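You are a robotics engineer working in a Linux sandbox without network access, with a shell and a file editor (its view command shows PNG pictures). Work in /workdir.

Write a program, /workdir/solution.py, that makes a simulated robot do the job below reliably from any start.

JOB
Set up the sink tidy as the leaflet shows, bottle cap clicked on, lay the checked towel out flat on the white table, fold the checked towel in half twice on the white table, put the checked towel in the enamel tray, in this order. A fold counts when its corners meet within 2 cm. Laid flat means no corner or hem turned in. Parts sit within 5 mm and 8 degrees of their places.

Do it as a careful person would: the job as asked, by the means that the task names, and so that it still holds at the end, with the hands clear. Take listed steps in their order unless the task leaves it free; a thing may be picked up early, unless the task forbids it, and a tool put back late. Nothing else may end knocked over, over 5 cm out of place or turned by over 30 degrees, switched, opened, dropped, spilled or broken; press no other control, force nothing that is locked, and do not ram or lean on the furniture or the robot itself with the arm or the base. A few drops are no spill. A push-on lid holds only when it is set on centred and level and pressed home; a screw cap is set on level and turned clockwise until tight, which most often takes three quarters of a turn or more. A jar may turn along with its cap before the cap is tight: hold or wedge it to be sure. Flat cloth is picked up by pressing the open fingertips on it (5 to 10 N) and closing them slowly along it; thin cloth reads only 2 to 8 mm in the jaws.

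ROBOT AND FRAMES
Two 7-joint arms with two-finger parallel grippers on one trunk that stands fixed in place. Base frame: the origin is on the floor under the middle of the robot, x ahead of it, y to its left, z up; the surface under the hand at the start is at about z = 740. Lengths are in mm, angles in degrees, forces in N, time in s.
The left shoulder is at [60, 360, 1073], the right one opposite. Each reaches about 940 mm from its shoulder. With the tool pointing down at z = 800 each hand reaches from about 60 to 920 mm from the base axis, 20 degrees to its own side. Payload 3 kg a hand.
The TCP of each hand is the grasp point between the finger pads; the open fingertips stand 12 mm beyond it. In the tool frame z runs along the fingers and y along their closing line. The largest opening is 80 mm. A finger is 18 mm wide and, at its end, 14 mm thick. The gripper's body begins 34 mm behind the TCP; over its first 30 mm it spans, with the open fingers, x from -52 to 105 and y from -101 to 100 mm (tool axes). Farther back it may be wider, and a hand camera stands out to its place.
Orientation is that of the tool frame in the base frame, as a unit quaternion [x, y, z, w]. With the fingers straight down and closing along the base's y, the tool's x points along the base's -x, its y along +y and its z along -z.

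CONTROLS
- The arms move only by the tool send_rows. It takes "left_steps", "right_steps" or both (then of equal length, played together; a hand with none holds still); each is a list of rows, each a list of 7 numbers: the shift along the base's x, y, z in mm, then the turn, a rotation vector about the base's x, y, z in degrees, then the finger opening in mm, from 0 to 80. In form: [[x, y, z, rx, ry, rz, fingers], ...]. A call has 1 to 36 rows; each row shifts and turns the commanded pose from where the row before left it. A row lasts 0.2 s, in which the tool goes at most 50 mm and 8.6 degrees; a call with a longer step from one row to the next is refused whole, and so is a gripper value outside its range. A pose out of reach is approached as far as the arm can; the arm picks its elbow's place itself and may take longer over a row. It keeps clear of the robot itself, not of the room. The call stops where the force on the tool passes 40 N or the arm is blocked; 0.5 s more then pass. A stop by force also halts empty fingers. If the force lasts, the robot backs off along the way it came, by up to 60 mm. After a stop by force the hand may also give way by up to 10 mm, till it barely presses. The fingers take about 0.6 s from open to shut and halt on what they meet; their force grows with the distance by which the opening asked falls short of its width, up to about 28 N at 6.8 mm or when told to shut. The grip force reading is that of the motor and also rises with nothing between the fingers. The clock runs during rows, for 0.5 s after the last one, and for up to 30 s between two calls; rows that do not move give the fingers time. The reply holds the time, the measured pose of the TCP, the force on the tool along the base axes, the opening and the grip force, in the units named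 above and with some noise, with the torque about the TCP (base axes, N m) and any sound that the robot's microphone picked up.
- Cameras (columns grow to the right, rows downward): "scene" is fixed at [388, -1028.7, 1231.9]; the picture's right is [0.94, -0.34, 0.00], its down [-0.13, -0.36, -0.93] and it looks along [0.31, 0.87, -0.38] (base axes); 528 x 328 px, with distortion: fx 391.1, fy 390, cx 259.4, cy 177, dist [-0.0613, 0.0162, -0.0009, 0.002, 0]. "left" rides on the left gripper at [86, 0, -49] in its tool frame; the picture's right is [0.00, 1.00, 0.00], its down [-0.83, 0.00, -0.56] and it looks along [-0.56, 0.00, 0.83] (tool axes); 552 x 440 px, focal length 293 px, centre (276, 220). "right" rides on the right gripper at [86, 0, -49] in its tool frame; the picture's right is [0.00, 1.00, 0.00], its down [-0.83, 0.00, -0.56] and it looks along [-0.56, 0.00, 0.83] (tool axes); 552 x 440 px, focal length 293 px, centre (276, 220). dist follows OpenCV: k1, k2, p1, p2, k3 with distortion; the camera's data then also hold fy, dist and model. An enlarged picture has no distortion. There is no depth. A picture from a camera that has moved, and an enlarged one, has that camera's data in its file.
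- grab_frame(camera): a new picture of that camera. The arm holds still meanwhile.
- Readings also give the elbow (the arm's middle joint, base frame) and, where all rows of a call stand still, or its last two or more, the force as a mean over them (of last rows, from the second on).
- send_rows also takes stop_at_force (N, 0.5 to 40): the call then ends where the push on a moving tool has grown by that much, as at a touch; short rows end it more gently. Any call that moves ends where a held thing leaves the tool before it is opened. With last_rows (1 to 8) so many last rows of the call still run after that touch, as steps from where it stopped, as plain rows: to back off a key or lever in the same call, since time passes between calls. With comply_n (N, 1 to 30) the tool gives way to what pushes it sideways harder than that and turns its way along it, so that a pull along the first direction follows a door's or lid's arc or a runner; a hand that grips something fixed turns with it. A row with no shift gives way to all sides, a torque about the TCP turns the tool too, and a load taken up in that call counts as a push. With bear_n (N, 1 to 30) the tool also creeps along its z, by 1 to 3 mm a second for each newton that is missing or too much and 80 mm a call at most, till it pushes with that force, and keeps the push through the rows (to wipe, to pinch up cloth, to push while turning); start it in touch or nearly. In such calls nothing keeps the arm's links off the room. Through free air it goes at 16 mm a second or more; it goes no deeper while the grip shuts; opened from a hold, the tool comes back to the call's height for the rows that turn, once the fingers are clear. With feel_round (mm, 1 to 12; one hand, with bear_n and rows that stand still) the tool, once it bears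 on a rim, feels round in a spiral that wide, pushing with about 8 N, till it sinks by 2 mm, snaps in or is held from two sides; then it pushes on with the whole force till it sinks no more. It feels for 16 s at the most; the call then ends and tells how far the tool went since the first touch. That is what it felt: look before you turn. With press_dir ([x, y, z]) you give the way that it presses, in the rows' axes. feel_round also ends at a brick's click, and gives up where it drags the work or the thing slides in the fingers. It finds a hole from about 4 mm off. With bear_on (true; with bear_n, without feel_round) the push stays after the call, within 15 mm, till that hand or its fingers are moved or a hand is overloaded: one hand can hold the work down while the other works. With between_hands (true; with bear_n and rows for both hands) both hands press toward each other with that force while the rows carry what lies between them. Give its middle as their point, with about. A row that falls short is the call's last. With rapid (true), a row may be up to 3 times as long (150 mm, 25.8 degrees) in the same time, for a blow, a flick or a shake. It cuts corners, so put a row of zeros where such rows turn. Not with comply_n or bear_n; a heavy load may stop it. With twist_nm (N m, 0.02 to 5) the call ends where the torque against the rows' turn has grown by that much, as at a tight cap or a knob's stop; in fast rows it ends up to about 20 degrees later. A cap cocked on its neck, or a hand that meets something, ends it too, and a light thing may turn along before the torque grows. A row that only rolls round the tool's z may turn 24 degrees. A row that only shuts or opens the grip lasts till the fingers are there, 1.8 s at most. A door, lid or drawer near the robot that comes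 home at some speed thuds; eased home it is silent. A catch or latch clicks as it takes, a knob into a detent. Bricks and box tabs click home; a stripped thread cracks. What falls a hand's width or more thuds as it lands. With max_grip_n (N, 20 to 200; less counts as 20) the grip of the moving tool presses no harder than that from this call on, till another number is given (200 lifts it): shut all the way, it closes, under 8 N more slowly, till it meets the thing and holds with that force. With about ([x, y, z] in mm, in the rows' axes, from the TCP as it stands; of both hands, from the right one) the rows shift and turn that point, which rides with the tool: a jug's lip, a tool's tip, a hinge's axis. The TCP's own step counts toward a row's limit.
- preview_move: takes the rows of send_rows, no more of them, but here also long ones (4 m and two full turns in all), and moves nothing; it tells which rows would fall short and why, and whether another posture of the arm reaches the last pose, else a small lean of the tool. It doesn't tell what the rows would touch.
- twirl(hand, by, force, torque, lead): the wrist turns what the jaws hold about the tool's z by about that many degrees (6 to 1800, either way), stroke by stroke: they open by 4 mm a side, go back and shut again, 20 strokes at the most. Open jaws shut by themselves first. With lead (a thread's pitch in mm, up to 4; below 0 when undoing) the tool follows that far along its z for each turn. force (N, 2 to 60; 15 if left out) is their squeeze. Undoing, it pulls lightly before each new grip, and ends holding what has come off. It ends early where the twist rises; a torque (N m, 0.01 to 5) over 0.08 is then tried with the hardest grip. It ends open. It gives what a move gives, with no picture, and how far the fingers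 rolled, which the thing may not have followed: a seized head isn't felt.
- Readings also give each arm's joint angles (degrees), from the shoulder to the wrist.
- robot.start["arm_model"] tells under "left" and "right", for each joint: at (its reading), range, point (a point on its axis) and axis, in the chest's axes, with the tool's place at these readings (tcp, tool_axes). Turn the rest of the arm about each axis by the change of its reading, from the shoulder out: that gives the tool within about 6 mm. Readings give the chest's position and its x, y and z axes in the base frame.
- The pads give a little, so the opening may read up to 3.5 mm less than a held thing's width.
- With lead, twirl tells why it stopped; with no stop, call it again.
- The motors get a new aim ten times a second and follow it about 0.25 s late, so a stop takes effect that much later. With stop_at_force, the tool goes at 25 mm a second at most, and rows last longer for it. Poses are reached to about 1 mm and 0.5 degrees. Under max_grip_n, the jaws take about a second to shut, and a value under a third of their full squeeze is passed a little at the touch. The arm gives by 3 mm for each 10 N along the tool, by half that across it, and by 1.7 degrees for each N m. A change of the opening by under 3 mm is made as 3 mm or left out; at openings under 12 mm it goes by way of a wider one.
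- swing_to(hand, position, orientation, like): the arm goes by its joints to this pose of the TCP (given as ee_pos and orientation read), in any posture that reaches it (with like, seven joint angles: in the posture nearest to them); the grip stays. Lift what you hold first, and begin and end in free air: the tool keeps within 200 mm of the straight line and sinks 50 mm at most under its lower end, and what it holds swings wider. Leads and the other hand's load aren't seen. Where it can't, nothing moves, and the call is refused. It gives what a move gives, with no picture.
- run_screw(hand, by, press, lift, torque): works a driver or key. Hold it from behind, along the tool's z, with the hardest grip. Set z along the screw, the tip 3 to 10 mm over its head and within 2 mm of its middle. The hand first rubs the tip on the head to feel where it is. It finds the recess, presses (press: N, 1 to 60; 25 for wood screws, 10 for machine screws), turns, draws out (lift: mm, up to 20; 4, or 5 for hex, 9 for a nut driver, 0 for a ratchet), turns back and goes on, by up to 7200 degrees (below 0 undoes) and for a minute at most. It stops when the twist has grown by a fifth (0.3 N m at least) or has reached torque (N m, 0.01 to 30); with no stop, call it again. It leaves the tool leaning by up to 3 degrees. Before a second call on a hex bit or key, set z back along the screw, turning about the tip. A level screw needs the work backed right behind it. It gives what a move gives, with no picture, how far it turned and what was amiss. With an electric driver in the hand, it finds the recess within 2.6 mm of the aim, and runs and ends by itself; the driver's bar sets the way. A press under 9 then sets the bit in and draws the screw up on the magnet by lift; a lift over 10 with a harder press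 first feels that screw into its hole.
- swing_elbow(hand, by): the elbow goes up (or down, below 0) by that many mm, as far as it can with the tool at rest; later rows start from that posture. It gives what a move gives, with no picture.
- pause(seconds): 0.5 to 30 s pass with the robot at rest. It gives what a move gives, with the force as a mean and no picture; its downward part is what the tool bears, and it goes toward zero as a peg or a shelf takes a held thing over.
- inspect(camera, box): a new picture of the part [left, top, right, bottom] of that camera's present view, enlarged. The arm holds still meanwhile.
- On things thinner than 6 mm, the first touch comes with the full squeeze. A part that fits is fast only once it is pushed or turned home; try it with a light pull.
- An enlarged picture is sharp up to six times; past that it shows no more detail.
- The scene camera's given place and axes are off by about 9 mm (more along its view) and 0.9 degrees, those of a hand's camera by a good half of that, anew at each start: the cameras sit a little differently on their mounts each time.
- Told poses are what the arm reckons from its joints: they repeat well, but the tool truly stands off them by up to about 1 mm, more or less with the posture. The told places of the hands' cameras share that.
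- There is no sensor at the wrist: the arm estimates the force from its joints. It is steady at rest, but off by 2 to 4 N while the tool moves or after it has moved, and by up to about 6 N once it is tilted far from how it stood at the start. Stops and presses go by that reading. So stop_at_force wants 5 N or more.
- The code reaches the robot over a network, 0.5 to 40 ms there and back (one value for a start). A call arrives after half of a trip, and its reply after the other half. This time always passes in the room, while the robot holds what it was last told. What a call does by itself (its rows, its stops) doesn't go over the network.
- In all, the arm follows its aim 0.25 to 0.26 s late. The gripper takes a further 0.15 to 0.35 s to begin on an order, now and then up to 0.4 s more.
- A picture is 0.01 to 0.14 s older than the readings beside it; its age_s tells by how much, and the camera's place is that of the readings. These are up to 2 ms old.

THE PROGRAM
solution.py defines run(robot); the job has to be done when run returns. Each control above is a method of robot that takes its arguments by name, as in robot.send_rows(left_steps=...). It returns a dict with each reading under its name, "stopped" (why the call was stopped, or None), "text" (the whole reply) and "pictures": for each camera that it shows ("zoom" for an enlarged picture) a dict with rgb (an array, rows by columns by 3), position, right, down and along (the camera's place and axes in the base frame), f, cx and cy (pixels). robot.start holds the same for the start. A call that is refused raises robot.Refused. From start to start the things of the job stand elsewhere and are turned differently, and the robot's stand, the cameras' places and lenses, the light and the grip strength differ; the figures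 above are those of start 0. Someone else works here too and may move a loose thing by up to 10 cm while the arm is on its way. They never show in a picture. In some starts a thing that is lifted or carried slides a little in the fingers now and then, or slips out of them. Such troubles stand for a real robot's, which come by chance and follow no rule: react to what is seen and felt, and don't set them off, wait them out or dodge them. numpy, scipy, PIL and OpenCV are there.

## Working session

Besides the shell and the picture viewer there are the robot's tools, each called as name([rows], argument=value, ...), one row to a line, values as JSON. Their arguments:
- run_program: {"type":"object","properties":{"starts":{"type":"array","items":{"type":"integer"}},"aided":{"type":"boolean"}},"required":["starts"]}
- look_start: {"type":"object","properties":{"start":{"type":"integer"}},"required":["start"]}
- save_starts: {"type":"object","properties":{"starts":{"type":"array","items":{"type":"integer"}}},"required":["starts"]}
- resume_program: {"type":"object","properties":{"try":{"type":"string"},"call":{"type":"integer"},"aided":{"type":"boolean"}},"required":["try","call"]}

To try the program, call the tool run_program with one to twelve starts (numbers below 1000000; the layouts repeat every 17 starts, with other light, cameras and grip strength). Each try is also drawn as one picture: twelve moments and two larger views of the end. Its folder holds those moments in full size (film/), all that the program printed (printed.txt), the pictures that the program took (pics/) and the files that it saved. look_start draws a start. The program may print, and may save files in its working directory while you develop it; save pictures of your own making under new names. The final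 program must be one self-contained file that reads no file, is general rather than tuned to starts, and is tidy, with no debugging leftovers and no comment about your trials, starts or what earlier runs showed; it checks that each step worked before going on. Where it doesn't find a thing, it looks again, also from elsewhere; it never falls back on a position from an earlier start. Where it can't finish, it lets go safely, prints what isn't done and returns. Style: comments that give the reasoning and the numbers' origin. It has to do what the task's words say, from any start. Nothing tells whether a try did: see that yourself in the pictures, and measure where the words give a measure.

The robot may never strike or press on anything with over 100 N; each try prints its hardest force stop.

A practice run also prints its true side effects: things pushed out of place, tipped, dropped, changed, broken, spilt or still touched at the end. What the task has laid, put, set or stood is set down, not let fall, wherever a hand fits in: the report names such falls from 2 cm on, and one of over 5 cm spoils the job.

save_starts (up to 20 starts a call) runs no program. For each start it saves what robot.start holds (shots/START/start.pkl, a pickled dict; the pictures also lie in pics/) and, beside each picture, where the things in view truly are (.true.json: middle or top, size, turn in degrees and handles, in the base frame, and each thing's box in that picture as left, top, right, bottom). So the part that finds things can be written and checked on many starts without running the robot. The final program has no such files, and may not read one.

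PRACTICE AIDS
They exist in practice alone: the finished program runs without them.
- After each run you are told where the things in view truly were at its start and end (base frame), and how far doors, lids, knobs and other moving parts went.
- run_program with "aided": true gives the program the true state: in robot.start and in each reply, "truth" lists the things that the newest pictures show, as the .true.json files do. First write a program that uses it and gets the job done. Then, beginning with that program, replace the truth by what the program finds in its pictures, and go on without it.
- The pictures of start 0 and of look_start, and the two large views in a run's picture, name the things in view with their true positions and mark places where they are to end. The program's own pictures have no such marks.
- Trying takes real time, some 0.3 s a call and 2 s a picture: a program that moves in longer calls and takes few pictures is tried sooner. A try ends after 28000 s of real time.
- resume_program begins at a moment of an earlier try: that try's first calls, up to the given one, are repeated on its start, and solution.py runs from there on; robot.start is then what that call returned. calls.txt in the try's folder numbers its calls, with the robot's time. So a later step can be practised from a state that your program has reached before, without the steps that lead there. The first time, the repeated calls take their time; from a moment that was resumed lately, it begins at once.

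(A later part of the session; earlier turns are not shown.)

```bash
cd /workdir; cat src/e_room.py; cat src/h_run.py src/z_dbg.py
```

```text
# For the left and the right hand: high enough to clear the leaflet, and together they show the whole table.
SURVEY = [(pose((480, 380), 1150, 0, 16), pose((470, -340), 1150, 0, 16)),
          (pose((660, 300), 1130, 0, 12), pose((690, -260), 1130, 0, 12)),
          (pose((560, 560), 1130, -70, 14), pose((680, -450), 1130, 30, 12)),
          (pose((560, 200), 1130, -160, 16), pose((520, -300), 1140, 160, 14))]


class Room:
    """What is known of the table and the things on it, and ways that keep clear of them."""

    def __init__(self, robot):
        self.rig = Rig(robot)
        self.mount = {hand: np.zeros(6) for hand in HANDS}
        self.things = {}
        self.seated = []  # the parts that sit in the tidy
        self.front = self.right = None  # x of the table's front edge, y of its right one
        self.towel = None  # its middle
        self.park = {'left': pose((440, 620), 1020, -45), 'right': pose((480, -380), 1060, 45)}

    def others(self, *names):
        return {name: place for name, place in self.things.items() if name not in names}

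    def look(self, hand):
        picture = self.rig.call('grab_frame', camera=hand)['pictures'][hand]
        keep(self.rig, picture)  #D
        return View(picture, self.rig.width(hand), self.mount[hand])

    def way(self, hand, goal):
        """The corners of the lowest way to the goal that clears the things: up, across and down."""
        start = self.rig.aim[hand]
        points = hand_points(max(self.rig.grip[hand], 40))
        for level in max(min(start[2], goal[2]), 830) + np.arange(0, 300, 15):
            ends = [at if at[2] >= level else leaned(hand, at_height(at, level)) for at in (start, goal)]
            if clearance(np.linspace(*ends, 14)[1:-1], points, self.things).min() > 20:
                break
        return [*ends, goal]

    def travel(self, goals):
        """Takes empty hands to their goals. Where the arms hinder each other or the joints wind up, each goes alone."""
        rig = self.rig
        ways = {hand: self.way(hand, goal) for hand, goal in goals.items()}
        if rig.move(*[{hand: ways[hand][k] for hand in goals} for k in range(3)]):
            for hand, goal in [*goals.items()] * 2:
                rig.unwind(hand)
                if np.abs(rig.aim[hand] - goal).max() > 3 and rig.move(*[{hand: at} for at in self.way(hand, goal)]):
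                    if min(rig.aim[hand][2], goal[2]) > 1000:  # a swing may sag by 50 mm
                        rig.swing(hand, goal)
        for hand in goals:
            if rig.aim[hand][2] > 850:
                rig.unwind(hand)
        return all(np.abs(rig.aim[hand] - goal).max() < 12 for hand, goal in goals.items())

    def withdraw(self):
        """What is still held is lowered onto the table; then the jaws open, and the hands go up and aside."""
        rig = self.rig
        holding = [hand for hand in HANDS if rig.grip[hand] == 0 and rig.width(hand) > 0.9]
        if holding:
            if min(rig.aim[hand][0] for hand in holding) < self.front:
                rig.shift(holding, (250, 0, 0), 20)
            rig.move({**{hand: at_height(rig.aim[hand], TABLE + 24) for hand in holding}, 'step': 10}, stop_at_force=8)
        rig.jaws(HANDS, 76, max_grip_n=200)
        rig.move({hand: at_height(rig.aim[hand], max(rig.aim[hand][2], 900)) for hand in HANDS})
        self.travel(self.park)

    def orbit(self, hand, target, distance, count, pitches=(0, 15, -12, 30, 42)):
        """Yields views of the target from so many sides."""
        yaws = middle_yaw(hand, target) + np.arange(-135, 136, 15)
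        poses = [viewpoint(hand, target, distance, yaw, pitches, self.things) for yaw in yaws]
        poses = [at for at in poses if at is not None]
        if poses and abs(poses[-1][3] - self.rig.aim[hand][3]) < abs(poses[0][3] - self.rig.aim[hand][3]):
            poses.reverse()
        self.rig.grip[hand] = 80.0
        for k in np.unique(np.linspace(0, len(poses) - 1, count).round()) if poses else []:
            self.travel({hand: poses[int(k)]})
            yield self.look(hand)

    def far_views(self, shift=0):
        views = {hand: [] for hand in HANDS}
        self.rig.grip.update(left=80.0, right=80.0)
        for poses in SURVEY:
            self.travel({hand: at + np.r_[-shift, shift, np.zeros(4)] for hand, at in zip(HANDS, poses)})
            for hand in HANDS:
                views[hand].append(self.look(hand))
        return views

    def area(self, name):
        """The corners of the part of the table where the thing can be."""
        if name == 'tray':
            return np.array([[self.front + 80, 100], [self.front + 620, 900]])
        return np.array([[self.front + 12, self.right + 12], [self.things['leaflet'][0] + 50, 100]])

    def find_table(self, views):
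        self.front = table_edge(views, 0, np.arange(150, 600, 1.5), np.arange(-480, -100, 20))
        if self.front is None:
            return False
        self.right = table_edge(views, 1, np.arange(-800, -400, 1.5), self.front + np.arange(20, 400, 20))
        leaflet = locate_leaflet(views, self.front)
        self.things = {} if leaflet is None else {'leaflet': leaflet}
        return self.right is not None and leaflet is not None

    def calibrate(self, hand, name, far, distance):
        """Finds a big thing and circles it. Seen from all sides, near and far, its edges tell both where it is and
        how the camera really sits. The near views are added to the far ones."""
        turns = np.array([(yaw, 0.0, 0.0) for yaw in range(0, 180, 10)])
        place, like = search(name, far, plan_grid(*self.area(name), 10), turns, 1)[0]
        near = list(self.orbit(hand, place[:3] + [0, 0, 30], distance, 4)) if like > 0.4 else []
        if len(near) < 3:
            return False
        fits = []
        for turn in (0, 180):  # the colours do not tell the tidy's front from its back
            mount = self.mount[hand].copy()
            for view in near:
                view.correct(mount)
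            fits.append((*fit(name, place + [0, 0, 0, turn, 0, 0], near, {}, (0, 1, 3), (16, 9, 4, 2.5, 2), mount), mount))
        place, _, mount = max(fits, key=lambda result: result[1])
        far += near
        for view in far:
            view.correct(mount)
        place, met = fit(name, place, far, self.others(name), (0, 1, 3), (9, 4, 2.5, 2, 2), mount)
        log('   calibrated', name, round(float(like), 2), [round(f[1], 2) for f in fits], round(met, 2), mount.round(1))  #D
        if met > 0.72:
            self.things[name], self.mount[hand] = place, mount
        return met > 0.72

    def survey(self):
        for shift in (0, 35, -35):
            views = self.far_views(shift)
            if (self.find_table(views['right']) and self.calibrate('right', 'tidy', views['right'], 240)
                    and self.calibrate('left', 'tray', views['left'], 350)):
                break
        else:
            raise GiveUp('the table, the leaflet, the tidy or the tray is not to be seen')
        self.front = table_edge(views['right'], 0, self.front + np.arange(-30, 30), np.arange(-480, -100, 20)) or self.front
        cloth = max((Cloth(view) for view in views['left'][:len(SURVEY)]), key=lambda cloth: cloth.area)
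        self.towel = cloth.middle if cloth.area else np.array([self.front + 250, 50])
        order = ('bottle', 'sponge', 'brush', 'cap', 'cup')  # the plainest first, for each rules its place out
        for name in order:
            place = locate(name, views['right'], self.things, *self.area(name))
            if place is not None:
                self.things[name] = place
        for name in order:
            if name not in self.things:
                self.find(name, self.area(name).mean(axis=0))
        errors(self)  #D

    def find(self, name, near):
        """Looks for a thing that has been moved or has fallen: first around a point, then all over the table, and
        at last from close by. What sits in the tidy has gone along with it."""
        hand = 'left' if name == 'tray' else 'right'
        riders = self.seated if name == 'tidy' else []
        others, fallen = self.others(name, *riders), name in LYING
        low, high = self.area(name)
        views = list(self.orbit(hand, np.r_[near, TABLE + 30], 400, 3))
        place = locate(name, views, others, np.maximum(low, near - 170), np.minimum(high, near + 170), fallen)
        if place is None:
            place = locate(name, self.far_views(20)[hand], others, low, high, fallen)
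        if place is None:
            raise GiveUp(f'the {name} is not to be found')
        for part in riders:
            self.things[part] = np.r_[to_base(place, to_own(self.things[name], self.things[part][:3])), place[3:]]
        self.things[name] = place
        if name != 'tray':
            middle = to_base(place, middle_of(name))
            views = list(self.orbit(hand, middle, 230, 3))
            closer = locate(name, views, self.others(name), middle[:2] - 21, middle[:2] + 21, fallen)
            self.things[name] = place if closer is None else closer
        errors(self, name)  #D

    def confirm(self, name, views):
        """Whether the views show the thing within a few mm of where it was thought; its place is refined."""
        before = self.things[name]
        place, met = fit(name, before, views, self.others(name), loose(name), (12, 5, 2.5, 2))
        log('   confirm', name, (place - before)[[0, 1, 3]].round(1).tolist(), round(met, 2), round(float(likeness(name, place[None], views)[0]), 2))  #D
        if met < 0.5 or np.linalg.norm(place[:2] - before[:2]) > 12:
            return False
        self.things[name] = place
        return True


def run(robot):
    room = Room(robot)
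    to_do = ['setting up the sink tidy', 'laying the towel flat', 'folding it twice', 'putting it in the tray']
    try:
        room.survey()
        Assembly(room).build()
        say(room.rig, 'built'); print([seated(room.rig, n)[1:] for n in SEATS])  #D
        to_do.pop(0)
        towel = Towel(room)
        towel.make_room()
        towel.overview(room.towel, (420, 330))
        for step in (towel.lay_flat, towel.fold_twice, towel.put_in_tray):
            step()
            to_do.pop(0)
    except (GiveUp, robot.Refused) as trouble:
        print(f'Not done: {", ".join(to_do)}; {trouble}.')
        log('GAVE UP', trouble)  #D
    room.withdraw()
import pickle
NAMES = {'tidy': 'sink tidy', 'sponge': 'dish sponge', 'cup': 'brush cup', 'brush': 'pot brush', 'bottle': 'soap bottle', 'cap': 'bottle cap', 'tray': 'enamel tray', 'leaflet': 'sink tidy leaflet'}
def log(*a):
    with open('log.txt', 'a') as f: print(*a, file=f)
class Dbg:
    n = 0
TRUTH = {}; W = {}
import sys
def caller(skip=('look', 'orbit', 'overview', 'far_views', 'keep', 'report', 'caller', '<listcomp>', '<genexpr>')):
    fr = sys._getframe(1)
    while fr.f_code.co_name in skip: fr = fr.f_back
    n = fr.f_locals.get('name')
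    return fr.f_code.co_name + ('_' + n if isinstance(n, str) else '')
def keep(rig, picture, name=None):
    Dbg.n += 1
    truth(rig); name = name or caller()
    pickle.dump({'pic': picture, 'truth': rig.state.get('truth'), 'state': {k: v for k, v in rig.state.items() if k not in ('pictures', 'arm_model')}}, open(f'{Dbg.n:03d}_{name}.pkl', 'wb'))
def snap(rig, cam, name='snap'):
    keep(rig, rig.call('grab_frame', camera=cam)['pictures'][cam], name)
def truth(rig):
    TRUTH.update({t['name']: t for t in rig.state.get('truth') or []})
    for k, n in NAMES.items():
        if n in TRUTH:
            t = TRUTH[n]; p = np.array([*t['centre'][:2], t['foot_top_z'][0], t['yaw'], 0, 0], float)
            if k == 'leaflet': p[:2] -= 96 * heading(p[3] + 90)
            W[k] = p
    return TRUTH
def tw(rig, tag=''):
    t = truth(rig).get('checked towel')
    if not t: log(f"  [{rig.state['time_s']:.0f}] {tag}"); return None
    c = np.array(t['own_corners'])
    log(f"  [{rig.state['time_s']:.0f}] towel {tag}", c.round().astype(int).tolist(), t['top_z'], t['lies_open'], 'sides', sides(c), 'spread', spread4(c), 'w', rig.width('left'), rig.width('right'))
    return c
def sides(t): return [round(np.linalg.norm(t[i] - t[i - 1])) for i in (1, 2, 3, 0)]
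def spread4(t): return round(max(np.linalg.norm(a - b) for a in t for b in t))
def T(self, tag, cam='left'):
    if TRUTH: snap(self.rig, cam, tag); tw(self.rig, tag)
def report(self):
    tag = caller(); t = tw(self.rig, tag); c = self.cloth
    if c.area: log('   cloth', c.area, len(c.squares), c.whole, c.size.round(), round(c.turn), [c.corner(*s).astype(int).tolist() for s in ((-1, -1), (1, -1), (1, 1), (-1, 1))])
    if t is None: return
    if tag == 'fold_first': print('F1', (t[1] - t[0])[:2].astype(int), (t[2] - t[3])[:2].astype(int), end='; ')
    if tag in ('fold_second', 'load', 'put_in_tray'): print(tag[-4:], spread4(t), (t - t[1])[[0, 2, 3], :2].astype(int).tolist(), end='; ')
def rel(self, tag):
    if 'checked towel' in TRUTH:
        t = np.array(TRUTH['checked towel']['own_corners']); log('   rel', tag, (t - t[1])[2:].astype(int).tolist())
def tray_truth(self):
    if 'tray' in W: log('   tray', W['tray'].round().tolist(), self.room.things['tray'].round().tolist())
def say(rig, tag, hands=HANDS):
    log(f"[{rig.state['time_s']:.0f}] {tag}:", '; '.join(f"{h[0]} p={rig.measured(h)[:3].round(1).tolist()} F={rig.force(h).tolist()} w={rig.width(h)}" for h in hands))
def errors(room, *names):
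    log('   err', *[f"{n} {np.r_[(to_base(p, middle_of(n))[:2] - (TRUTH[NAMES[n]]['centre'][:2] if n != 'leaflet' else W[n][:2])), wrap(p[3] - W[n][3], 0, 180 if n == 'tray' else 360) if n not in ('cup', 'cap', 'brush') else 0].round(1).tolist()}" + (f" rest {p[4:]} true {TRUTH[NAMES[n]]['tilt']}" if p[4:].any() or TRUTH[NAMES[n]]['tilt'] > 5 else '') for n, p in room.things.items() if n in W and (not names or n in names)])
def seated(rig, name):
    if name not in W: return ''
    return 'true', (to_own(W['tidy'], W[name][:3]) - SEATS[name]).round(1).tolist(), round(wrap(W[name][3] - W['tidy'][3])), TRUTH[NAMES[name]]['tilt']
```

```bash
cd /workdir; cat src/f_tidy.py
```

```text
DEPTHS = {'sponge': 26, 'cup': 26, 'brush': 62, 'bottle': 26, 'cap': 14}  # how far each goes in, or on
GRIP_HEIGHTS = {'sponge': 49, 'cup': 62, 'brush': 90, 'bottle': 112, 'cap': 16}  # near the top, to clear the others
# Where the jaws can hold a part that has fallen, the best first.
WAISTS = {'sponge': [28], 'cup': [48, 33, 18], 'brush': [66, 90, 25], 'bottle': [72, 45, 20, 111], 'cap': [9]}
OPENINGS = {'sponge': (45, 36), 'cup': (76, 64), 'brush': (56, 44), 'bottle': (48, 40), 'cap': (54, 44)}  # before, after


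def grip_pose(name, place, grip):
    """A grip is a shift along the part's length, the hand's yaw from the part's, and the hand's pitch and roll."""
    along, turn, pitch, roll = grip
    xy = place[:2] + along * heading(place[3])
    return pose(xy, place[2] + GRIP_HEIGHTS[name], wrap(place[3] + turn, middle_yaw('right', xy)), pitch, roll)


class Assembly:
    """The right hand sets up the sink tidy."""

    def __init__(self, room):
        self.room, self.rig = room, room.rig

    def seat(self, name):
        place = in_tidy(self.room.things['tidy'], name)
        return np.r_[self.room.things['bottle'][:2], place[2:]] if name == 'cap' else place

    def merits(self, name, place, grips, opening):
        """Grips are good that clear the other things and are in easy reach, there and well above."""
        poses = np.array([grip_pose(name, place, grip) for grip in grips])
        clear = np.minimum(clearance(poses, hand_points(opening), self.room.others(name)), 16)
        reached = [in_reach('right', at) and in_reach('right', at + 130 * UP) for at in poses]
        twist = poses[:, 3] - middle_yaw('right', place)
        return np.where(reached, clear, -999) - np.abs(twist + 30) / 60 - np.maximum(np.abs(twist) - 145, 0) / 3

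    def plan(self, name):
        """The grips on the part where it stands and at its seat. A round part may be turned on the way, and a sponge
        that is taken askew turns to lie along the pads."""
        flat = name == 'sponge'
        turns = [side + off for side in (0, 180) for off in range(-20, 21, 10)] if flat else range(0, 360, 10)
        grips = np.array([(along, turn, pitch, roll) for along in ((0, -22, 22) if flat else (0,)) for turn in turns
                          for pitch in (0, 12, -12, 22, 32) for roll in (range(-18, 19, 9) if flat else (0,))], float)
        along, turn, pitch, roll = grips.T
        askew = np.abs(wrap(turn, 0, 180)) * flat
        here = self.merits(name, self.room.things[name], grips, OPENINGS[name][0]) - askew / 5 - np.abs(roll) / 4
        there = self.merits(name, self.seat(name), grips, OPENINGS[name][1]) - 99 * (askew + np.abs(roll))
        leeway = {'sponge': 20, 'bottle': 0}.get(name, 180)
        alike = (along[:, None] == along) & (pitch[:, None] == pitch) & (np.abs(wrap(turn[:, None] - turn)) <= leeway)
        merit = np.minimum.outer(here, there) + 0.2 * np.maximum.outer(here, there) - np.abs(pitch) / 5 - np.abs(along) / 8
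        first, last = np.unravel_index(np.where(alike, merit, -np.inf).argmax(), merit.shape)
        log('  plan', name, grips[first], grips[last], round(here[first], 1), round(there[last], 1))  #D
        if min(here[first], there[last]) < -25:
            raise GiveUp(f'there is no room to take the {name}')
        return grips[first], grips[last]

    def read_label(self):
        """Goes round the bottle until an end of its label has been seen well."""
        room, views, lead = self.room, [], 0
        for view in room.orbit('right', room.things['bottle'][:3] + [0, 0, 50], 210, 4, (-12, 0, 15, 30, 42)):
            views.append(view)
            if not room.confirm('bottle', views):
                return False
            room.things['bottle'][3], lead = label_yaw(room.things['bottle'], views, room.others('bottle'))
            if lead > 1.5:
                break
        return lead > 0.3

    def carry(self, name, load, goal):
        """Takes the held part, given as points in the tool frame, to the goal, no higher than the things on the way
        demand. Tells whether it arrived."""
        rig = self.rig
        points = np.vstack([hand_points(rig.width('right')), load])
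        things = {**self.room.others(name), 'table': TABLE_TOP + 10 * UP}
        for _ in range(3):
            start = rig.aim['right']
            count = 3 + int(max(np.linalg.norm((goal - start)[:2]) / 28, np.abs(goal - start)[3:].sum() / 8))
            way = np.linspace(at_height(start, min(start[2], goal[2])), at_height(goal, min(start[2], goal[2])), count)
            for at in way:
                while at[2] < 1100 and clearance(at, points, things)[0] < 9:
                    at[2] += 5
            heights = ndimage.maximum_filter1d(np.maximum(way[:, 2], np.r_[start[2], np.zeros(count - 2), goal[2]]), 3)
            way[:, 2] = np.minimum(np.maximum.accumulate(heights), np.maximum.accumulate(heights[::-1])[::-1])
            stopped = rig.move(*[{'right': at, 'step': 30} for at in (*way, goal)])
            if not stopped or not self.holds() or 'force' in stopped or 'blocked' in stopped:
                break
        say(rig, 'carried', ['right'])  #D
        return not stopped and self.holds()

    def holds(self):
        return self.rig.width('right') > 8  # the squeezed sponge is the thinnest part, at 13 mm

    def take(self, pick):
        """Comes down from above and shuts the jaws; tells whether the part is in them."""
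        if self.rig.go('right', pick + 20 * UP, 25):
            return False
        self.rig.trim('right')
        if self.rig.go('right', pick, 10):
            return False
        self.rig.jaws(['right'], 0, max_grip_n=200)
        say(self.rig, 'gripped', ['right']); log('    off', (self.rig.measured('right') - pick)[:3].round(1))  #D
        return self.holds()

    def lower(self, goal):
        """Goes down to a little below the goal, or till the part touches; gives the height that is then left."""
        self.rig.go('right', goal - 3 * UP, 4, stop_at_force=8)
        log('   lowered', (self.rig.measured('right') - goal)[:3].round(1))  #D
        return self.rig.measured('right')[2] - goal[2]

    def insert(self, name, goal):
        """Lowers the part into its seat. The holes leave about 1.3 mm of play, so after a touch on the rim it is lifted
        and tried a little to each side; rubbing round on the rim would push the light tidy away."""
        rig = self.rig
        for aside in ((0, 0), *2 * circle(6)[[0, 3, 1, 4, 2, 5]]):
            aim = goal + np.r_[aside, np.zeros(4)]
            clear = goal[2] + DEPTHS[name] + 6
            rig.move({'right': at_height(rig.aim['right'], max(clear, rig.aim['right'][2])), 'step': 10},
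                     {'right': at_height(aim, clear), 'step': 10})
            rig.trim('right')
            if self.lower(aim) < 0.45 * DEPTHS[name]:
                return self.holds()
        return False

    def press_home(self):
        """Presses the cap down until it has clicked. Push fits take up to 30 N, and the robot stops itself at 40."""
        for force in (24, 32, 32):
            self.rig.shift(['right'], (0, 0, -14), 1.5, stop_at_force=force)
            say(self.rig, 'pressed', ['right'])  #D
            if 'snap' in self.rig.heard:
                return
        raise GiveUp('the cap does not click')

    def let_go(self, opening):
        self.rig.jaws(['right'], opening)
        at = self.rig.aim['right']
        self.rig.move({'right': at + 30 * UP, 'step': 15}, {'right': leaned('right', at_height(at, 945))})

    def put(self, name):
        """One attempt to bring a standing part to its seat; tells whether it went in."""
        room, rig = self.room, self.rig
        if name == 'bottle' and not self.read_label():
            return False
        first, last = self.plan(name)
        wide, narrow = OPENINGS[name]
        rig.grip['right'] = float(wide)
        if not (room.travel({'right': grip_pose(name, room.things[name], first) + 70 * UP})
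                and room.confirm(name, [room.look('right')])):
            return False
        errors(room, name)  #D
        pick = grip_pose(name, room.things[name], first)
        seat, above = self.seat(name), (DEPTHS[name] + 16) * UP
        goal = grip_pose(name, seat, last)
        load = in_tool(goal, to_base(seat, hull_of(name)))
        if self.take(pick) and self.carry(name, load, goal + above):
            tidy, others = room.things['tidy'], {**room.others('tidy'), name: seat + above}
            place, met = fit('tidy', tidy, [room.look('right')], others, loose('tidy'))
            log('   tidy', (place - tidy)[[0, 1, 3]].round(1), round(met, 2), 'true', seated(rig, name))  #D
            rig.heard = ''
            if met > 0.45 and np.linalg.norm((place - tidy)[:2]) < 6 and self.insert(name, goal):
                if name == 'cap':
                    self.press_home()
                room.things[name] = seat + np.r_[(rig.measured('right') - goal)[:2], np.zeros(4)]
                self.let_go(narrow)
                return True
            # The seat is not as it was seen, so the part goes back while the tidy is looked at anew.
            if self.holds():
                self.carry(name, load, pick + 16 * UP)
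        self.set_down(name, pick, wide)
        if not room.confirm('tidy', list(room.orbit('right', room.things['tidy'][:3] + [0, 0, 30], 240, 3))):
            room.find('tidy', room.things['tidy'][:2])
        return False

    def set_down(self, name, goal, opening):
        """Lowers what the jaws still hold before they open, and notes where the part is to be sought."""
        at = self.rig.aim['right']
        if self.holds() and self.rig.grip['right'] == 0:
            self.lower(at_height(at, min(at[2], goal[2])))
        self.room.things[name] = np.r_[at[:2], TABLE, 0, 0, 0]
        self.let_go(opening)

    def is_seated(self, name):
        """Looks from where the hand has let go. The sponge can stick with one end up, which shows only from the side.
        The bottle may have turned in the fingers, so its label is read again."""
        room, seat = self.room, self.seat(name)
        if name == 'sponge':
            views, free = list(room.orbit('right', seat[:3] + [0, 0, 40], 210, 4)), (0, 1, 2, 3, 4)
        else:
            views, free = [room.look('right')], loose(name)
        place, met = fit(name, room.things[name], views, room.others(name), free)
        log('   SEATED', name, (place - seat)[:5].round(1).tolist(), round(met, 2), seated(self.rig, name))  #D
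        # Once a part is down in its hole it cannot be farther off than the play; the brush has 5 mm in its cup.
        if met < 0.35 or np.linalg.norm((place - seat)[:3]) > {'sponge': 9, 'brush': 8}.get(name, 5) or tilt_of(place) > 7:
            return False
        return name != 'bottle' or not self.read_label() or abs(wrap(room.things[name][3] - seat[3])) < 7

    def rightings(self, name):
        """Ways to take a part however it lies, the best first: the grip, the opening, the part's points in the tool
        frame, the height and pitch at which to set it down, and the change from there to the next grip. With the jaws'
        closing line level and across the part, a change of pitch stands it up. Where there is no room or reach for
        that, the part is only moved, to where the next grip can do it."""
        things = self.room.things
        axes, hull = axes_of(things[name]), to_base(things[name], hull_of(name))
        obstacles = {**things, 'table': TABLE_TOP - 3 * UP, 'tidy': things['tidy'] - 3 * UP}  # fingertips may come near
        ups = [axes[:, 2]]
        if name == 'sponge' and things[name][4:].any():  # too long for the jaws, it is first stood on end if flat
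            ups = [up for up in np.outer((1, -1), axes[:, 0 if abs(axes[2, 1]) > 0.35 else 2]) if up[2] > -0.15]
        ways = []
        for (rank, waist), up, turn, pitch in itertools.product(enumerate(WAISTS[name]), ups, range(0, 360, 15),
                                                                range(-30, 61, 5)):
            hold = to_base(things[name], np.array([0, 0, waist]))
            if name == 'sponge':
                hold = np.r_[(hold + 14 * up)[:2], hull[:, 2].max() - 19]
            yaw = wrap(bearing(up) + turn, middle_yaw('right', hold))
            pick = pose(hold, max(hold[2], hull[:, 2].min() + 17), yaw, pitch)
            width = np.ptp(hull[:, :2] @ heading(yaw + 90))
            hand, load = hand_points(min(width + 24, 80)), in_tool(pick, hull)
            clear = clearance(pick, hand, obstacles)[0] if width < 68 and may_tip('right', pick) else 0
            tilt = np.degrees(np.arccos(np.clip(up[2], -1, 1)))
            # The hand tips by 100 degrees at most; the cap settles on its foot from the 30 that are then left.
            for tip in {0, {0: -1, 180: 1}.get(turn, 0) * min(tilt, 100)} if clear > 3 else ():
                goal = pose((0, 0), TABLE, 0, pitch + tip)
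                part_low, hand_low = (attitude(goal).apply(points)[:, 2].min() for points in (load, hand))
                fall = max(part_low - hand_low + 2, 0)
                merit = (min(clear, 10) - fall - (abs(pitch) + abs(goal[4])) / 10 + 60 * bool(tip)
                         - abs(wrap(turn, 0, 180)) / 30 - 4 * rank)
                later = pose((0, 0), 0, 180 - turn, -25 - pitch) * (tilt > 0 and not tip)
                if fall < (24 if name == 'cap' else 12) and -40 <= goal[4] <= 76:
                    ways.append((merit, pick, min(width + 24, 80), load, goal + (fall - part_low) * UP, later))
        return [way[1:] for way in sorted(ways, key=lambda way: -way[0])]

    def stand_free(self, name):
        """Takes a part, turns it upright, and sets it down on a free spot. Tells whether there was a way to try."""
        room, rig = self.room, self.rig
        others = room.others(name)
        spots = plan_grid((room.front + 70, room.right + 70), (min(room.front + 400, 730), -170), 30)
        for pick, opening, load, goal, later in self.rightings(name)[:60:4]:
            goals = np.array([pose(xy, goal[2], yaw, goal[4]) for xy in spots for yaw in pick[3] + np.arange(0, 360, 30)])
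            merit = np.minimum(clearance(goals, load, others), 100) / 2
            for poses in (goals + later, goals):
                poses[:, 3] = [wrap(at[3], middle_yaw('right', at)) for at in poses]
                merit += 2 * np.minimum(clearance(poses, np.vstack([hand_points(opening), WRIST_POINTS]), others), 15)
                merit -= [0 if may_tip('right', at) else 999 for at in poses]
            merit -= np.linalg.norm(goals[:, :2] - pick[:2], axis=1) / 20 + np.abs(goals[:, 3] - pick[3]) / 15
            goal = goals[merit.argmax()]
            log('  stand', name, room.things[name].round().tolist(), pick.round().tolist(), goal.round().tolist(), round(merit.max()))  #D
            if rig.reaches('right', [pick + 80 * UP, pick, pick + 60 * UP, goal + 60 * UP, goal]):
                break
        else:
            log('  no way', name, room.things[name].round().tolist())  #D
            return False
        rig.grip['right'] = float(opening)
        if room.travel({'right': pick + 80 * UP}):
            if self.take(pick):
                self.carry(name, load, goal + 16 * UP)
            self.set_down(name, goal, opening)
        return True

    def make_way(self, name):
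        """A fallen part has come to lie against another one, so that one is moved off."""
        room = self.room
        hull = to_base(room.things[name], hull_of(name))
        gaps = {part: distance_to(part, room.things[part], hull).min() for part in SEATS
                if part != name and part not in room.seated}
        for part in sorted(gaps, key=gaps.get):
            if gaps[part] < 90 and self.stand_free(part):
                room.find(part, room.things[part][:2])
                return

    def build(self):
        room = self.room
        for name in SEATS:
            for _ in range(12):
                if not room.things[name][4:].any():
                    if self.put(name) and self.is_seated(name):
                        break
                elif not self.stand_free(name):
                    self.make_way(name)
                room.find(name, room.things[name][:2])
            else:
                raise GiveUp(f'the {name} is not in its place')
            room.seated.append(name)
```

```bash
cd /workdir; head -c 28000 src/g_towel.py
```

```text
SIDES = (('left', 1), ('right', -1))
TOWEL_DEPTH, TOWEL_WIDTH = 354, 515


class Slip(GiveUp):
    """The cloth was not caught, or left the fingers."""


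def pair(middle, z, half, turn, step):
    """A leg that puts the hands on either side of a point, with their cameras outward."""
    out = half * heading(turn)
    return {'left': leaned('left', pose(middle + out, z, turn - 180)),
            'right': leaned('right', pose(middle - out, z, turn)), 'step': step}


def stacked(layers):
    """The height of the TCP at which the fingertips first touch so many layers of the cloth."""
    return TABLE + 12.6 + 1.1 * layers


class Towel:
    """The work on the towel. It is spread with its long sides along the table's front edge, about a line y."""

    def __init__(self, room):
        self.room, self.rig = room, room.rig
        self.near = room.front + 30
        self.hem = max(room.front + 45, 380)  # after the first fold; nearer than 380 the arms meet
        self.line = self.clear_line()
        self.cloth = None
        self.packet = None  # folded twice: the middle of its open end, and the directions away and to the left
        self.tray_home = room.things['tray'].copy()

    def clear_line(self):
        """The rightmost line at which the hands, at the towel's right end, stay clear of the tidy and the leaflet."""
        for line in range(80, 400, 10):
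            poses = [leaned('right', pose((x, line - 245), 765, 90)) for x in self.near + np.linspace(30, 335, 13)]
            poses += [pose((self.hem + 84, line - 255), 762, 90, -15), pose((self.hem + 84, line - 215), 770, 0)]
            if clearance(poses, hand_points(60), self.room.others('tray')).min() > 20:
                break
        return line

    def overview(self, middle, size=(TOWEL_DEPTH, TOWEL_WIDTH), layers=1):
        """Looks at the towel from above, and again at a wider field if a part of it was out of the picture."""
        self.rig.grip.update(left=80.0, right=80.0)
        low, high = middle - np.divide(size, 2), middle + np.divide(size, 2)
        for _ in range(3):
            goal = overlook('left', grid(*zip(low, high), [TABLE]), -180)
            self.room.travel({'right': self.room.park['right'], 'left': goal})
            self.cloth = Cloth(self.room.look('left'), 2 * layers)
            report(self)  #D
            if not self.cloth.area:
                low, high = low - 60, high + 60
            elif self.cloth.whole:
                break
            else:
                low, high = self.cloth.outline.min(axis=0) - 35, self.cloth.outline.max(axis=0) + 35
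        if not self.cloth.area:
            raise GiveUp('the towel is not to be seen')
        return self.cloth

    def hover(self, spots, opening, **waiting):
        self.rig.grip.update({hand: float(opening) for hand in spots})
        goals = {hand: leaned(hand, at_height(at, 880)) for hand, at in spots.items()}
        if not self.room.travel({**self.room.park, **waiting, **goals}):
            log('   HOVER missed')  #D

    def bear(self, spots, force, layers=1):
        """Lowers the fingertips onto the cloth and presses. The arm gives 1 mm for each 3.3 N and stands within 1 mm
        of where it is told, so the force reading, which is no better, only decides on the last 2 mm."""
        rig = self.rig
        above = lambda z, step: {**{hand: at_height(at, z) for hand, at in spots.items()}, 'step': step}
        rig.move(above(815, 45), above(785, 15), above(stacked(layers) + 12, 8))
        zero = {hand: rig.force(hand)[2] for hand in spots}
        first = stacked(layers) - force / 3.3 + 0.6
        if rig.move(above(stacked(layers) + 2, 5), above(first, 2)):
            rig.move(above(first + 1, 2))
        felt = [[round(float(rig.force(h)[2] - zero[h]), 1) for h in spots]]  #D
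        for _ in range(3):
            weak = [hand for hand in spots if rig.force(hand)[2] - zero[hand] < 0.75 * force]
            if weak:
                rig.shift(weak, (0, 0, -1.1))
                felt.append([round(float(rig.force(h)[2] - zero[h]), 1) for h in spots])  #D
        log('   bear', force, felt, [round(float(rig.aim[h][2]), 1) for h in spots])  #D

    def rise(self, hands, first=(0, 0, 0)):
        rig = self.rig
        rig.move(rig.shifted(hands, first, 8), rig.shifted(hands, np.add(first, (0, 0, 30)), 15),
                 rig.shifted(hands, np.add(first, (0, 0, 130))))

    def holds(self, hands):
        return all(0.9 < self.rig.width(hand) < 24 for hand in hands)

    def carry(self, *legs):
        """Goes to the end of the way even after a stop, for cloth that is let go halfway may slide off the table.
        Tells whether the hands still hold it."""
        hands = [hand for hand in HANDS if hand in legs[0]]
        for _ in range(4):
            if not self.rig.move(*legs):
                break
            nearest = np.argmin([np.linalg.norm((leg[hands[0]] - self.rig.aim[hands[0]])[:3]) for leg in legs])
            legs = legs[nearest + 1:] or legs[-1:]
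        return self.holds(hands)

    def pinch(self, spots, opening, force):
        """Both hands pinch up an edge. One that comes up empty tries again a little farther in."""
        rig = self.rig
        self.hover(spots, opening)
        for attempt in range(3):
            self.bear(spots, force + 2 * attempt)
            rig.jaws(list(spots), 0, max_grip_n=20)
            rig.shift(list(spots), (0, 0, 20), 10, max_grip_n=200)
            log('   held', [rig.width(h) for h in HANDS])  #D
            spots = {hand: at + np.r_[5 * unit(self.cloth.middle - at[:2]), 0, 0, 0, 0]
                     for hand, at in spots.items() if not self.holds([hand])}
            if not spots:
                return
            rig.jaws(list(spots), opening)
        raise Slip('the towel could not be pinched up')

    def drag(self, strokes, force=4.5):
        """Shut fingertips press on the cloth and slide it; strokes gives each hand's start, way and best yaw."""
        starts, ends = {}, {}
        for hand, (start, way, yaw) in strokes.items():
            def merit(turn):
                poses = np.array([leaned(hand, pose(xy, stacked(0), yaw + turn)) for xy in (start, start + way)])
                clear = clearance(poses, hand_points(0), self.room.things).min()
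                return min(clear, 15) - abs(turn) / 30 - 99 * sum(not in_reach(hand, at) for at in poses)

            yaw += max(range(-90, 91, 15), key=merit)
            poses = [leaned(hand, pose(xy, stacked(0), yaw)) for xy in (start, start + way)]
            lean = max(poses, key=lambda at: np.abs(at[4:]).sum())  # a lean that changed would change the push
            starts[hand], ends[hand] = (np.r_[at[:4], lean[4:]] for at in poses)
        self.hover(starts, 0)
        self.bear(starts, force)
        self.rig.move({**{hand: at_height(ends[hand], self.rig.aim[hand][2]) for hand in starts}, 'step': 12})
        self.rise(list(starts))

    def corner_spots(self, back=26):
        """Pinches on the short sides, so far back from the far corners, that close along those sides."""
        spots = {}
        for hand, side in SIDES:
            corner = self.cloth.corner(1, side)
            along = self.cloth.side_from(corner, -self.cloth.ahead)
            yaw = wrap(bearing(along) + side * 90, -side * 90)
            spots[hand] = pose(self.cloth.spot_along(corner + back * along, -heading(yaw), 40), stacked(0), yaw)
        return spots

    def draw_near(self):
        """Pulls the towel along its pleats until upright fingers reach its far corners, clear of the things."""
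        cloth, spots = self.cloth, self.corner_spots()

        def fits(way):
            moved = {hand: at - np.r_[way * cloth.ahead, 0, 0, 0, 0] for hand, at in spots.items()}
            return (all(in_reach(hand, at + np.r_[6, np.zeros(5)]) for hand, at in moved.items())
                    and clearance(list(moved.values()), hand_points(40), self.room.things).min() > 12)

        way = next((way for way in range(0, 200, 10) if fits(way)), 200)
        if not way:
            return
        way += 10
        hem = (cloth.corner(-1, 1) + cloth.corner(-1, -1)) / 2
        spot = hem + max(60, self.near + way - hem[0]) * cloth.ahead
        at = lambda xy, z, step: {'right': leaned('right', pose(xy, z, cloth.turn)), 'step': step}
        self.hover({'right': at(spot, 760, 0)['right']}, 70)
        self.rig.move(at(spot, 810, 45), at(spot, 761, 13))
        self.rig.jaws(['right'], 0, max_grip_n=20)
        self.rig.move(at(spot - way * cloth.ahead, 766, 15))
        self.rig.jaws(['right'], 60, max_grip_n=200)
        self.rise(['right'])
        self.overview(cloth.middle - way * cloth.ahead, cloth.size + 50)

    def draw_out(self):
        """Pulls the far left corner sideways out of the pleats, so that a pinch there takes one layer only."""
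        cloth = self.cloth
        corner = cloth.corner(1, 1)
        if np.linalg.norm(corner - cloth.corner(1, -1)) < 280:
            way = 95 * heading(max(cloth.turn, 0) + 98)
            self.drag({'left': (corner - 12 * cloth.ahead - 6 * cloth.left, way, cloth.turn - 90)}, 5)
            self.overview(cloth.middle + way / 2, cloth.size + [50, 140])

    def spread(self):
        """Lifts the towel by its far corners, pulls it taut, and draws it up over the table's front edge."""
        rig = self.rig
        spots = self.corner_spots()
        self.pinch(spots, 40, 7)
        half = max(170, np.linalg.norm(spots['left'][:2] - spots['right'][:2]) / 2 - 10)
        both = lambda x, z, step: pair(np.array([x, self.line]), z, half, 90, step)
        rig.move(rig.shifted(HANDS, (-20, 0, 50), 20), both(560, 1120, 30))
        half = max(210, half - 10)
        rig.move(both(560, 1120, 12), stop_at_force=10)
        pulls = []
        while half < 244 and not (pulls and pulls[-1] > min(pulls) + 2.2):
            half = min(half + 6, 244)
            rig.move(both(560, 1120, 6))
            pulls.append((rig.force('right')[1] - rig.force('left')[1]) / 2)
        log('   stretch', half, np.round(pulls, 1).tolist())  #D
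        half -= 3
        edge, end = self.room.front - 10, self.near + TOWEL_DEPTH - 21
        # The far hem hangs from the fingers; they come down backward, so that it trails and is not turned under.
        # Should a corner slip, the towel is laid down all the same, and the look at it calls for another round.
        self.carry(both(edge, 1110, 25), both(edge, 1030, 20), both(end - 100, 835, 22), both(end + 5, 808, 15),
                   both(end - 20, 769, 8))
        rig.jaws(HANDS, 70, max_grip_n=20)
        self.rise(HANDS)
        self.overview(np.array([self.near + 190, self.line]), (390, 540))

    def smooth(self):
        """Slides the towel toward the robot until its near hem hangs over the edge, and back. What is turned under
        clings to the table and rolls out behind."""
        cloth = self.cloth
        way = min(cloth.corner(-1, side)[0] for _, side in SIDES) - self.room.front + 55
        self.drag({hand: (cloth.spot_along(cloth.corner(-1, side) + 85 * cloth.ahead, side * cloth.left, 20, 16),
                          -way * cloth.ahead + 5 * side * cloth.left, -side * 90) for hand, side in SIDES})
        cloth = self.overview(cloth.middle - [way - 30, 0], (330, 540))
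        far = self.near + TOWEL_DEPTH
        self.drag({hand: (cloth.corner(1, side) - 13 * cloth.ahead - 14 * side * cloth.left,
                          np.array([far - cloth.corner(1, side)[0], 8 * side]), 0) for hand, side in SIDES})
        self.overview(np.array([self.near + TOWEL_DEPTH / 2, cloth.middle[1]]))

    def lies_flat(self):
        """A corner or hem that stays turned in shortens a side by 30 mm or more; a wrinkle hides whole checks."""
        cloth = self.cloth
        corners = np.array([cloth.corner(*signs) for signs in ((-1, -1), (1, -1), (1, 1), (-1, 1))])
        sides = np.linalg.norm(corners - np.roll(corners, -1, axis=0), axis=1)
        log('   flat?', sides.round().tolist(), len(cloth.squares), cloth.area)  #D
        return (np.abs(sides + 4 - [TOWEL_DEPTH, TOWEL_WIDTH] * 2).max() < 9 and len(cloth.squares) >= 88
                and cloth.area > 0.95 * TOWEL_DEPTH * TOWEL_WIDTH)

    def lay_flat(self):
        for _ in range(5):
            try:
                self.draw_near()
                self.draw_out()
                self.spread()
            except Slip:
                self.start_anew()
                continue
            for _ in range(2 if self.cloth.area > 0.7 * TOWEL_DEPTH * TOWEL_WIDTH else 0):
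                self.smooth()
                if self.lies_flat():
                    return
        raise GiveUp('the towel does not lie flat')

    def start_anew(self, layers=1):
        self.room.withdraw()
        self.overview(self.cloth.middle, self.cloth.size + 120, layers)

    def fold_first(self):
        """Lifted by the middles of its short sides, the towel hangs in two equal halves. It is wiped over the table's
        front edge, which presses them together, and laid down with the fold on the far side."""
        cloth, rig = self.cloth, self.rig
        ends = {hand: (cloth.corner(1, side) + cloth.corner(-1, side)) / 2 for hand, side in SIDES}
        across = unit(ends['left'] - ends['right'])
        ends = {hand: cloth.spot_along(ends[hand], side * across, 50) for hand, side in SIDES}
        middle, turn = (ends['left'] + ends['right']) / 2, bearing(across)
        half = np.linalg.norm(ends['left'] - middle)
        self.pinch({hand: pair(middle, stacked(0), half, turn, 0)[hand] for hand in HANDS}, 50, 9)
        both = lambda x, z, step: pair(np.array([x, self.line]), z, half, 90, step)
        front = self.room.front
        if not self.carry(pair(middle, 830, half, turn, 15), pair(middle, 950, half, turn, 20)):
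            raise Slip('the towel left the fingers')
        self.carry(both(front - 20, 950, 20))
        self.carry(both(front - 20, 880, 15), both(front + 85, 850, 15), both(self.hem + 115, 790, 15),
                   both(self.hem + 155, 768, 8), both(self.hem + 155, 763, 4))
        rig.jaws(HANDS, 24)
        self.rise(HANDS, (18, 0, 4))
        self.overview(np.array([self.hem + 88, self.line]), (200, 530), 2)

    def is_folded(self, times):
        """Gathered ends stand up and widen the outline by 10 to 20 mm; corners that miss each other add to that."""
        over = self.cloth.size - [TOWEL_DEPTH / 2, TOWEL_WIDTH / times]
        log('   size', times, over.round())  #D
        return -22 < over.min() and over.max() < 32

    def strip(self):
        """Of the folded towel: the middle of its right end, the directions away and to the left, and its length."""
        cloth = self.cloth
        hems = [cloth.corner(-1, side) for side in (-1, 1)]
        left = unit(hems[1] - hems[0])
        ahead = np.array([left[1], -left[0]])
        ends = [hem + 84 * ahead for hem in hems]
        ends = [end + cloth.edge(end, side * left) * side * left for end, side in zip(ends, (-1, 1))]
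        return ends[0], ahead, left, (ends[1] - ends[0]) @ left

    def fold_second(self):
        """The left hand carries the strip's left end over to the right one. The inner finger pins both layers while
        the outer one gathers them. How much that takes in varies, so the strip is first drawn taut: what its right
        end then lags behind the hand is slack that the pinch has missed."""
        rig, room = self.rig, self.room
        start, ahead, left, length = self.strip()
        log('   strip', start, round(bearing(ahead), 1), length)  #D
        flap, draw, lane = 50, 36, -8

        def at(s, z, step, aside=lane):
            return {'left': leaned('left', pose(start + s * left + aside * ahead, z, bearing(ahead))), 'step': step}

        def right_end():
            cloth = Cloth(room.look('right'), 4)
            return np.array([np.mean([cloth.edge(start + 15 * left + a * ahead, -left) for a in (-50, -25, 0, 25, 50)]),
                             np.mean([cloth.edge(start + s * left - 88 * ahead, -ahead) for s in (55, 65, 75)])])

        spot = {'left': at(length - flap / 2 + 4, stacked(0), 0)['left'] - np.r_[np.zeros(5), 2]}
        watch = viewpoint('right', np.r_[start + 30 * left, TABLE], 330, bearing(left), (0, 12, -12), room.things)
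        self.hover(spot, flap + 8, right=watch)
        before = right_end()
        self.bear(spot, 10)
        rig.jaws_one_sided('left', 0, -left, 6)
        w = [rig.width('left')]; T(self, 'shut')  #D
        # A thick pinch is a loose roll, which opens to its full length. A thinner one is crimped, and stays shorter.
        crimp = 4 if rig.width('left') < 11 else -3
        first = length - flap + draw
        if not self.carry(at(length - flap + 4, 766, 7), at(first, 766, 8)):
            raise Slip('the end of the towel could not be pinched up')
        moved, aside = before - right_end()
        w.append(rig.width('left'))  #D
        room.travel({'right': room.park['right']})
        last = moved + flap - (draw - moved) + 1 - crimp
        # The fold rolls along under a hand that is this high; lower, it drags the strip, higher, it leaves slack.
        top = 140
        way = [(first - 4, 0.3 * top, 15), (first - 0.2 * top, 0.7 * top, 20), (first - 0.6 * top, top, 24),
               (last + 150, top, 24), (last + 20, 32, 20), (last, 16, 10)]
        self.carry(*[at(s, 752 + up, step, lane + (aside - 4) * (first - s) / (first - last)) for s, up, step in way])
        w.append(rig.width('left'))  #D
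        T(self, 'placed')  #D
        rig.jaws_one_sided('left', 30, left, 10)
        rig.shift(['left'], (0, 0, 130), 30)
        T(self, 'opened'); rel(self, f"{w} slack {draw - moved:.0f} aside {aside:.0f} opened"); print('w', w[-1], end=' ')  #D
        start = start + moved * left + aside * ahead
        self.stroke(start, ahead, left)
        self.overview(start + 128 * left, (230, 320), 4)
        self.packet = start, ahead, left

    def stroke(self, start, ahead, left):
        """The gathered end may be left lying backward. While the left hand pins the fold, the right one brushes it
        over with fingers just above the cloth, and then wipes toward the corners."""
        rig = self.rig

        def over(s, aside, z, step):  # tipped outward, the hands can come within 138 mm of each other
            return {'right': pose(start + s * left + aside * ahead, z, bearing(left), -15 * np.clip(s / 100, 0, 1)),
                    'step': step}

        pin = {'left': pose(start + 232 * left, stacked(0), bearing(left) - 180, -15)}
        self.hover({**pin, 'right': over(20, 0, 0, 0)['right']}, 70)
        self.bear(pin, 10, 4)
        for first, last, z in ((0, 0, 760), (20, 35, 760), (-20, -35, 760), (5, -35, 757.5)):
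            rig.move(over(100, first, 795, 30), over(100, first, 766, 15), over(100, first, z, 5),
                     over(0, last, z, 10), over(-8, last, 800, 15))
        self.rise(HANDS)

    def slide_tray(self, *places):
        """The left hand takes the tray by the middle of its leading long rim and draws it through the places, that
        rim a little raised so that it cannot catch in the gap between the tables."""
        rig, room = self.rig, self.room

        def grip(place, z, step):
            return {'left': leaned('left', pose(place[:2] + 116 * heading(place[3] + side), z, place[3] + turn)),
                    'step': step}

        def seen():
            if room.confirm('tray', [room.look('left')]):
                return True
            room.find('tray', room.things['tray'][:2])
            return False

        for _ in range(4):
            tray = room.things['tray']
            tray[3] = wrap(tray[3], places[-1][3], 180)
            side = 0 if (places[-1] - tray)[:2] @ heading(tray[3]) > 0 else 180
            halfway = (tray + places[-1]) / 2
            turn = wrap(halfway[3] + 90, middle_yaw('left', halfway), 180) - halfway[3]
            self.hover({'left': grip(tray, 767, 0)['left']}, 24)
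            if not seen():
                continue
            tray = room.things['tray']
            if not rig.move(grip(tray, 800, 45), grip(tray, 767, 17)):
                rig.jaws(['left'], 0, max_grip_n=200)
                log('   rim', rig.width('left'))  #D
                if self.holds(['left']) and not rig.move(grip(tray, 772, 5), *[grip(place, 772, 22) for place in places]):
                    rig.move(grip(places[-1], 767, 5))
                    room.things['tray'] = places[-1].copy()
                rig.jaws(['left'], 24)
            rig.shift(['left'], (0, 0, 130))
            seen()
            tray_truth(self)  #D
            miss = room.things['tray'] - places[-1]
            if np.linalg.norm(miss[:2]) < 10 and abs(wrap(miss[3], 0, 180)) < 5:
                return
            places = places[-1:]
        raise GiveUp('the tray cannot be slid')

    def make_room(self):
        tray = self.room.things['tray']
        right = to_base(tray, grid([-116, 116], [-158, 158], [0]))[:, 1].min()
        if right < self.line + 290:
            self.slide_tray(tray + np.r_[0, self.line + 295 - right, 0, 0, 0, 0])

    def load(self):
        """Lifted high, the layers would fan apart. So the tray is brought alongside, and the towel is taken by its
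        last fold and drawn in low over the rim."""
        rig = self.rig
        start, ahead, left = self.packet
        length = 250 + self.cloth.edge(start + 250 * left, left)
        turn = wrap(bearing(ahead), self.tray_home[3], 180)
        self.slide_tray(*[np.r_[start + (length + gap + 158) * left, TABLE, turn, 0, 0] for gap in (90, 55)])
        tray = self.room.things['tray']
        at = lambda xy, z, step: {'left': leaned('left', pose(xy, z, bearing(ahead))), 'step': step}
        # The less is gathered, the less the layers shift; more is taken only if the fold does not stay in the jaws.
        for inner, opening in ((16, 30), (22, 34), (30, 42)):
            hold = start + (length - inner) * left
            spot = {'left': at(hold + opening / 2 * left, stacked(0), 0)['left'] - np.r_[np.zeros(5), 2]}
            self.hover(spot, opening)
            self.bear(spot, 8, 2)
            rig.jaws_one_sided('left', 0, -left, 6)
            log('   tube', inner, rig.width('left'))  #D
            if not rig.move(at(hold + 5 * left, 790, 10)) and self.holds(['left']):
                break
            self.room.withdraw()
            self.overview(start + 128 * left, (230, 320), 4)
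            length = 250 + self.cloth.edge(start + 250 * left, left)
        else:
            raise GiveUp('the folded towel cannot be picked up')
        end = tray[:2] + (length / 2 - inner + 20) * left
        self.carry(at(hold + 25 * left, 806, 10), at(end - 60 * left, 806, 16), at(end, 776, 10))
        log('   dragged', rig.width('left'))  #D
        rig.jaws(['left'], 30)
        self.rise(['left'], (*(12 * left), 4))
        self.overview(tray[:2], (270, 360), 5)

    def fold_twice(self):
        """Each round goes on from what the last look has shown."""
        for _ in range(6):
            try:
                if self.is_folded(1):
                    self.fold_second()
                elif self.lies_flat():
                    self.fold_first()
                else:
                    self.lay_flat()
            except Slip:
                self.start_anew()
            if self.packet and self.is_folded(2):
                return
        raise GiveUp('the folds did not come out')

    def put_in_tray(self):
        self.load()
        self.slide_tray(self.tray_home)
        tray = self.room.things['tray']
        outline = self.overview(tray[:2], (330, 400), 5).outline
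        log('   in tray', np.abs(to_own(tray, np.c_[outline, np.zeros(len(outline))])).max(axis=0)[:2].round())  #D
        if distance_to('tray', tray, np.c_[outline, np.full(len(outline), TABLE + 10)]).max() > 8:
            raise GiveUp('the towel is not all in the tray')
```

```bash
cd /workdir; cat dev/ed.py; cat dev/undef.py | head -40; cat dev/res.sh; ls runs/053 runs/053/* | head -60
```

```text
def sub(f, a, b):
    s = open(f).read(); assert s.count(a) == 1, (f, a, s.count(a)); open(f, 'w').write(s.replace(a, b))
def between(f, a, b, new):
    s = open(f).read(); i = s.index(a); j = s.index(b, i) if b else len(s); open(f, 'w').write(s[:i] + new + s[j:])
import ast,builtins,sys
src=open(sys.argv[1] if len(sys.argv)>1 else 'solution.py').read(); t=ast.parse(src)
D=set(dir(builtins))
for n in ast.walk(t):
    if isinstance(n,(ast.FunctionDef,ast.ClassDef)): D.add(n.name)
    elif isinstance(n,ast.Name) and isinstance(n.ctx,ast.Store): D.add(n.id)
    elif isinstance(n,ast.arg): D.add(n.arg)
    elif isinstance(n,ast.alias): D.add((n.asname or n.name).split('.')[0])
    elif isinstance(n,ast.ExceptHandler) and n.name: D.add(n.name)
U={n.id for n in ast.walk(t) if isinstance(n,ast.Name) and isinstance(n.ctx,ast.Load)}
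At={n.attr for n in ast.walk(t) if isinstance(n,ast.Attribute) and isinstance(n.ctx,ast.Load)}
print('undefined',U-D)
print('unused',[n.name for n in ast.walk(t) if isinstance(n,(ast.FunctionDef,ast.ClassDef)) and n.name not in U|At],[n.id for b in t.body if isinstance(b,ast.Assign) for n in ast.walk(b) if isinstance(n,ast.Name) and isinstance(n.ctx,ast.Store) and n.id not in U])
S={n.attr for n in ast.walk(t) if isinstance(n,ast.Attribute) and isinstance(n.ctx,ast.Store)}
M={n.name for n in ast.walk(t) if isinstance(n,ast.FunctionDef)}
print('unread attrs',S-At); print('self attrs unknown',{n.attr for n in ast.walk(t) if isinstance(n,ast.Attribute) and isinstance(n.value,ast.Name) and n.value.id in('self','rig','room','cloth','towel')}-S-M)
print('long lines',[i+1 for i,l in enumerate(src.split('\n')) if len(l)>120 and not l.endswith('#D')])
#!/bin/sh
grep -E "STOP|SHORT|refused" runs/$1_start*/log.txt | sed 's/runs.\(...\)_start//; s/.log.txt//' | cut -c1-${2:-170}ls: cannot access 'runs/053': No such file or directory
ls: cannot access 'runs/053/*': No such file or directory
```

```bash
cd /workdir; ls runs | tail -30; ls runs/053_start41 2>/dev/null | head -20; du -sh runs; df -h . | tail -1
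```

```text
052_start35
052_start36
052_start37
052_start38
052_start39
052_start40
053_start41
053_start42
053_start43
053_start44
053_start45
053_start46
053_start47
053_start48
053_start49
053_start50
053_start51
053_start52
054_start53
054_start54
054_start55
054_start56
054_start57
054_start58
054_start59
054_start60
054_start61
054_start62
054_start63
054_start64
001_survey.pkl
002_survey.pkl
003_survey.pkl
004_survey.pkl
005_survey.pkl
006_survey.pkl
007_survey.pkl
008_survey.pkl
009_calibrate_tidy.pkl
010_calibrate_tidy.pkl
011_calibrate_tidy.pkl
012_calibrate_tidy.pkl
013_calibrate_tray.pkl
014_calibrate_tray.pkl
015_calibrate_tray.pkl
016_calibrate_tray.pkl
017_put_sponge.pkl
018_put_sponge.pkl
019_is_seated_sponge.pkl
020_put_cup.pkl
8.4G	runs
/dev/vda        252G   10G   72G  13% /
```

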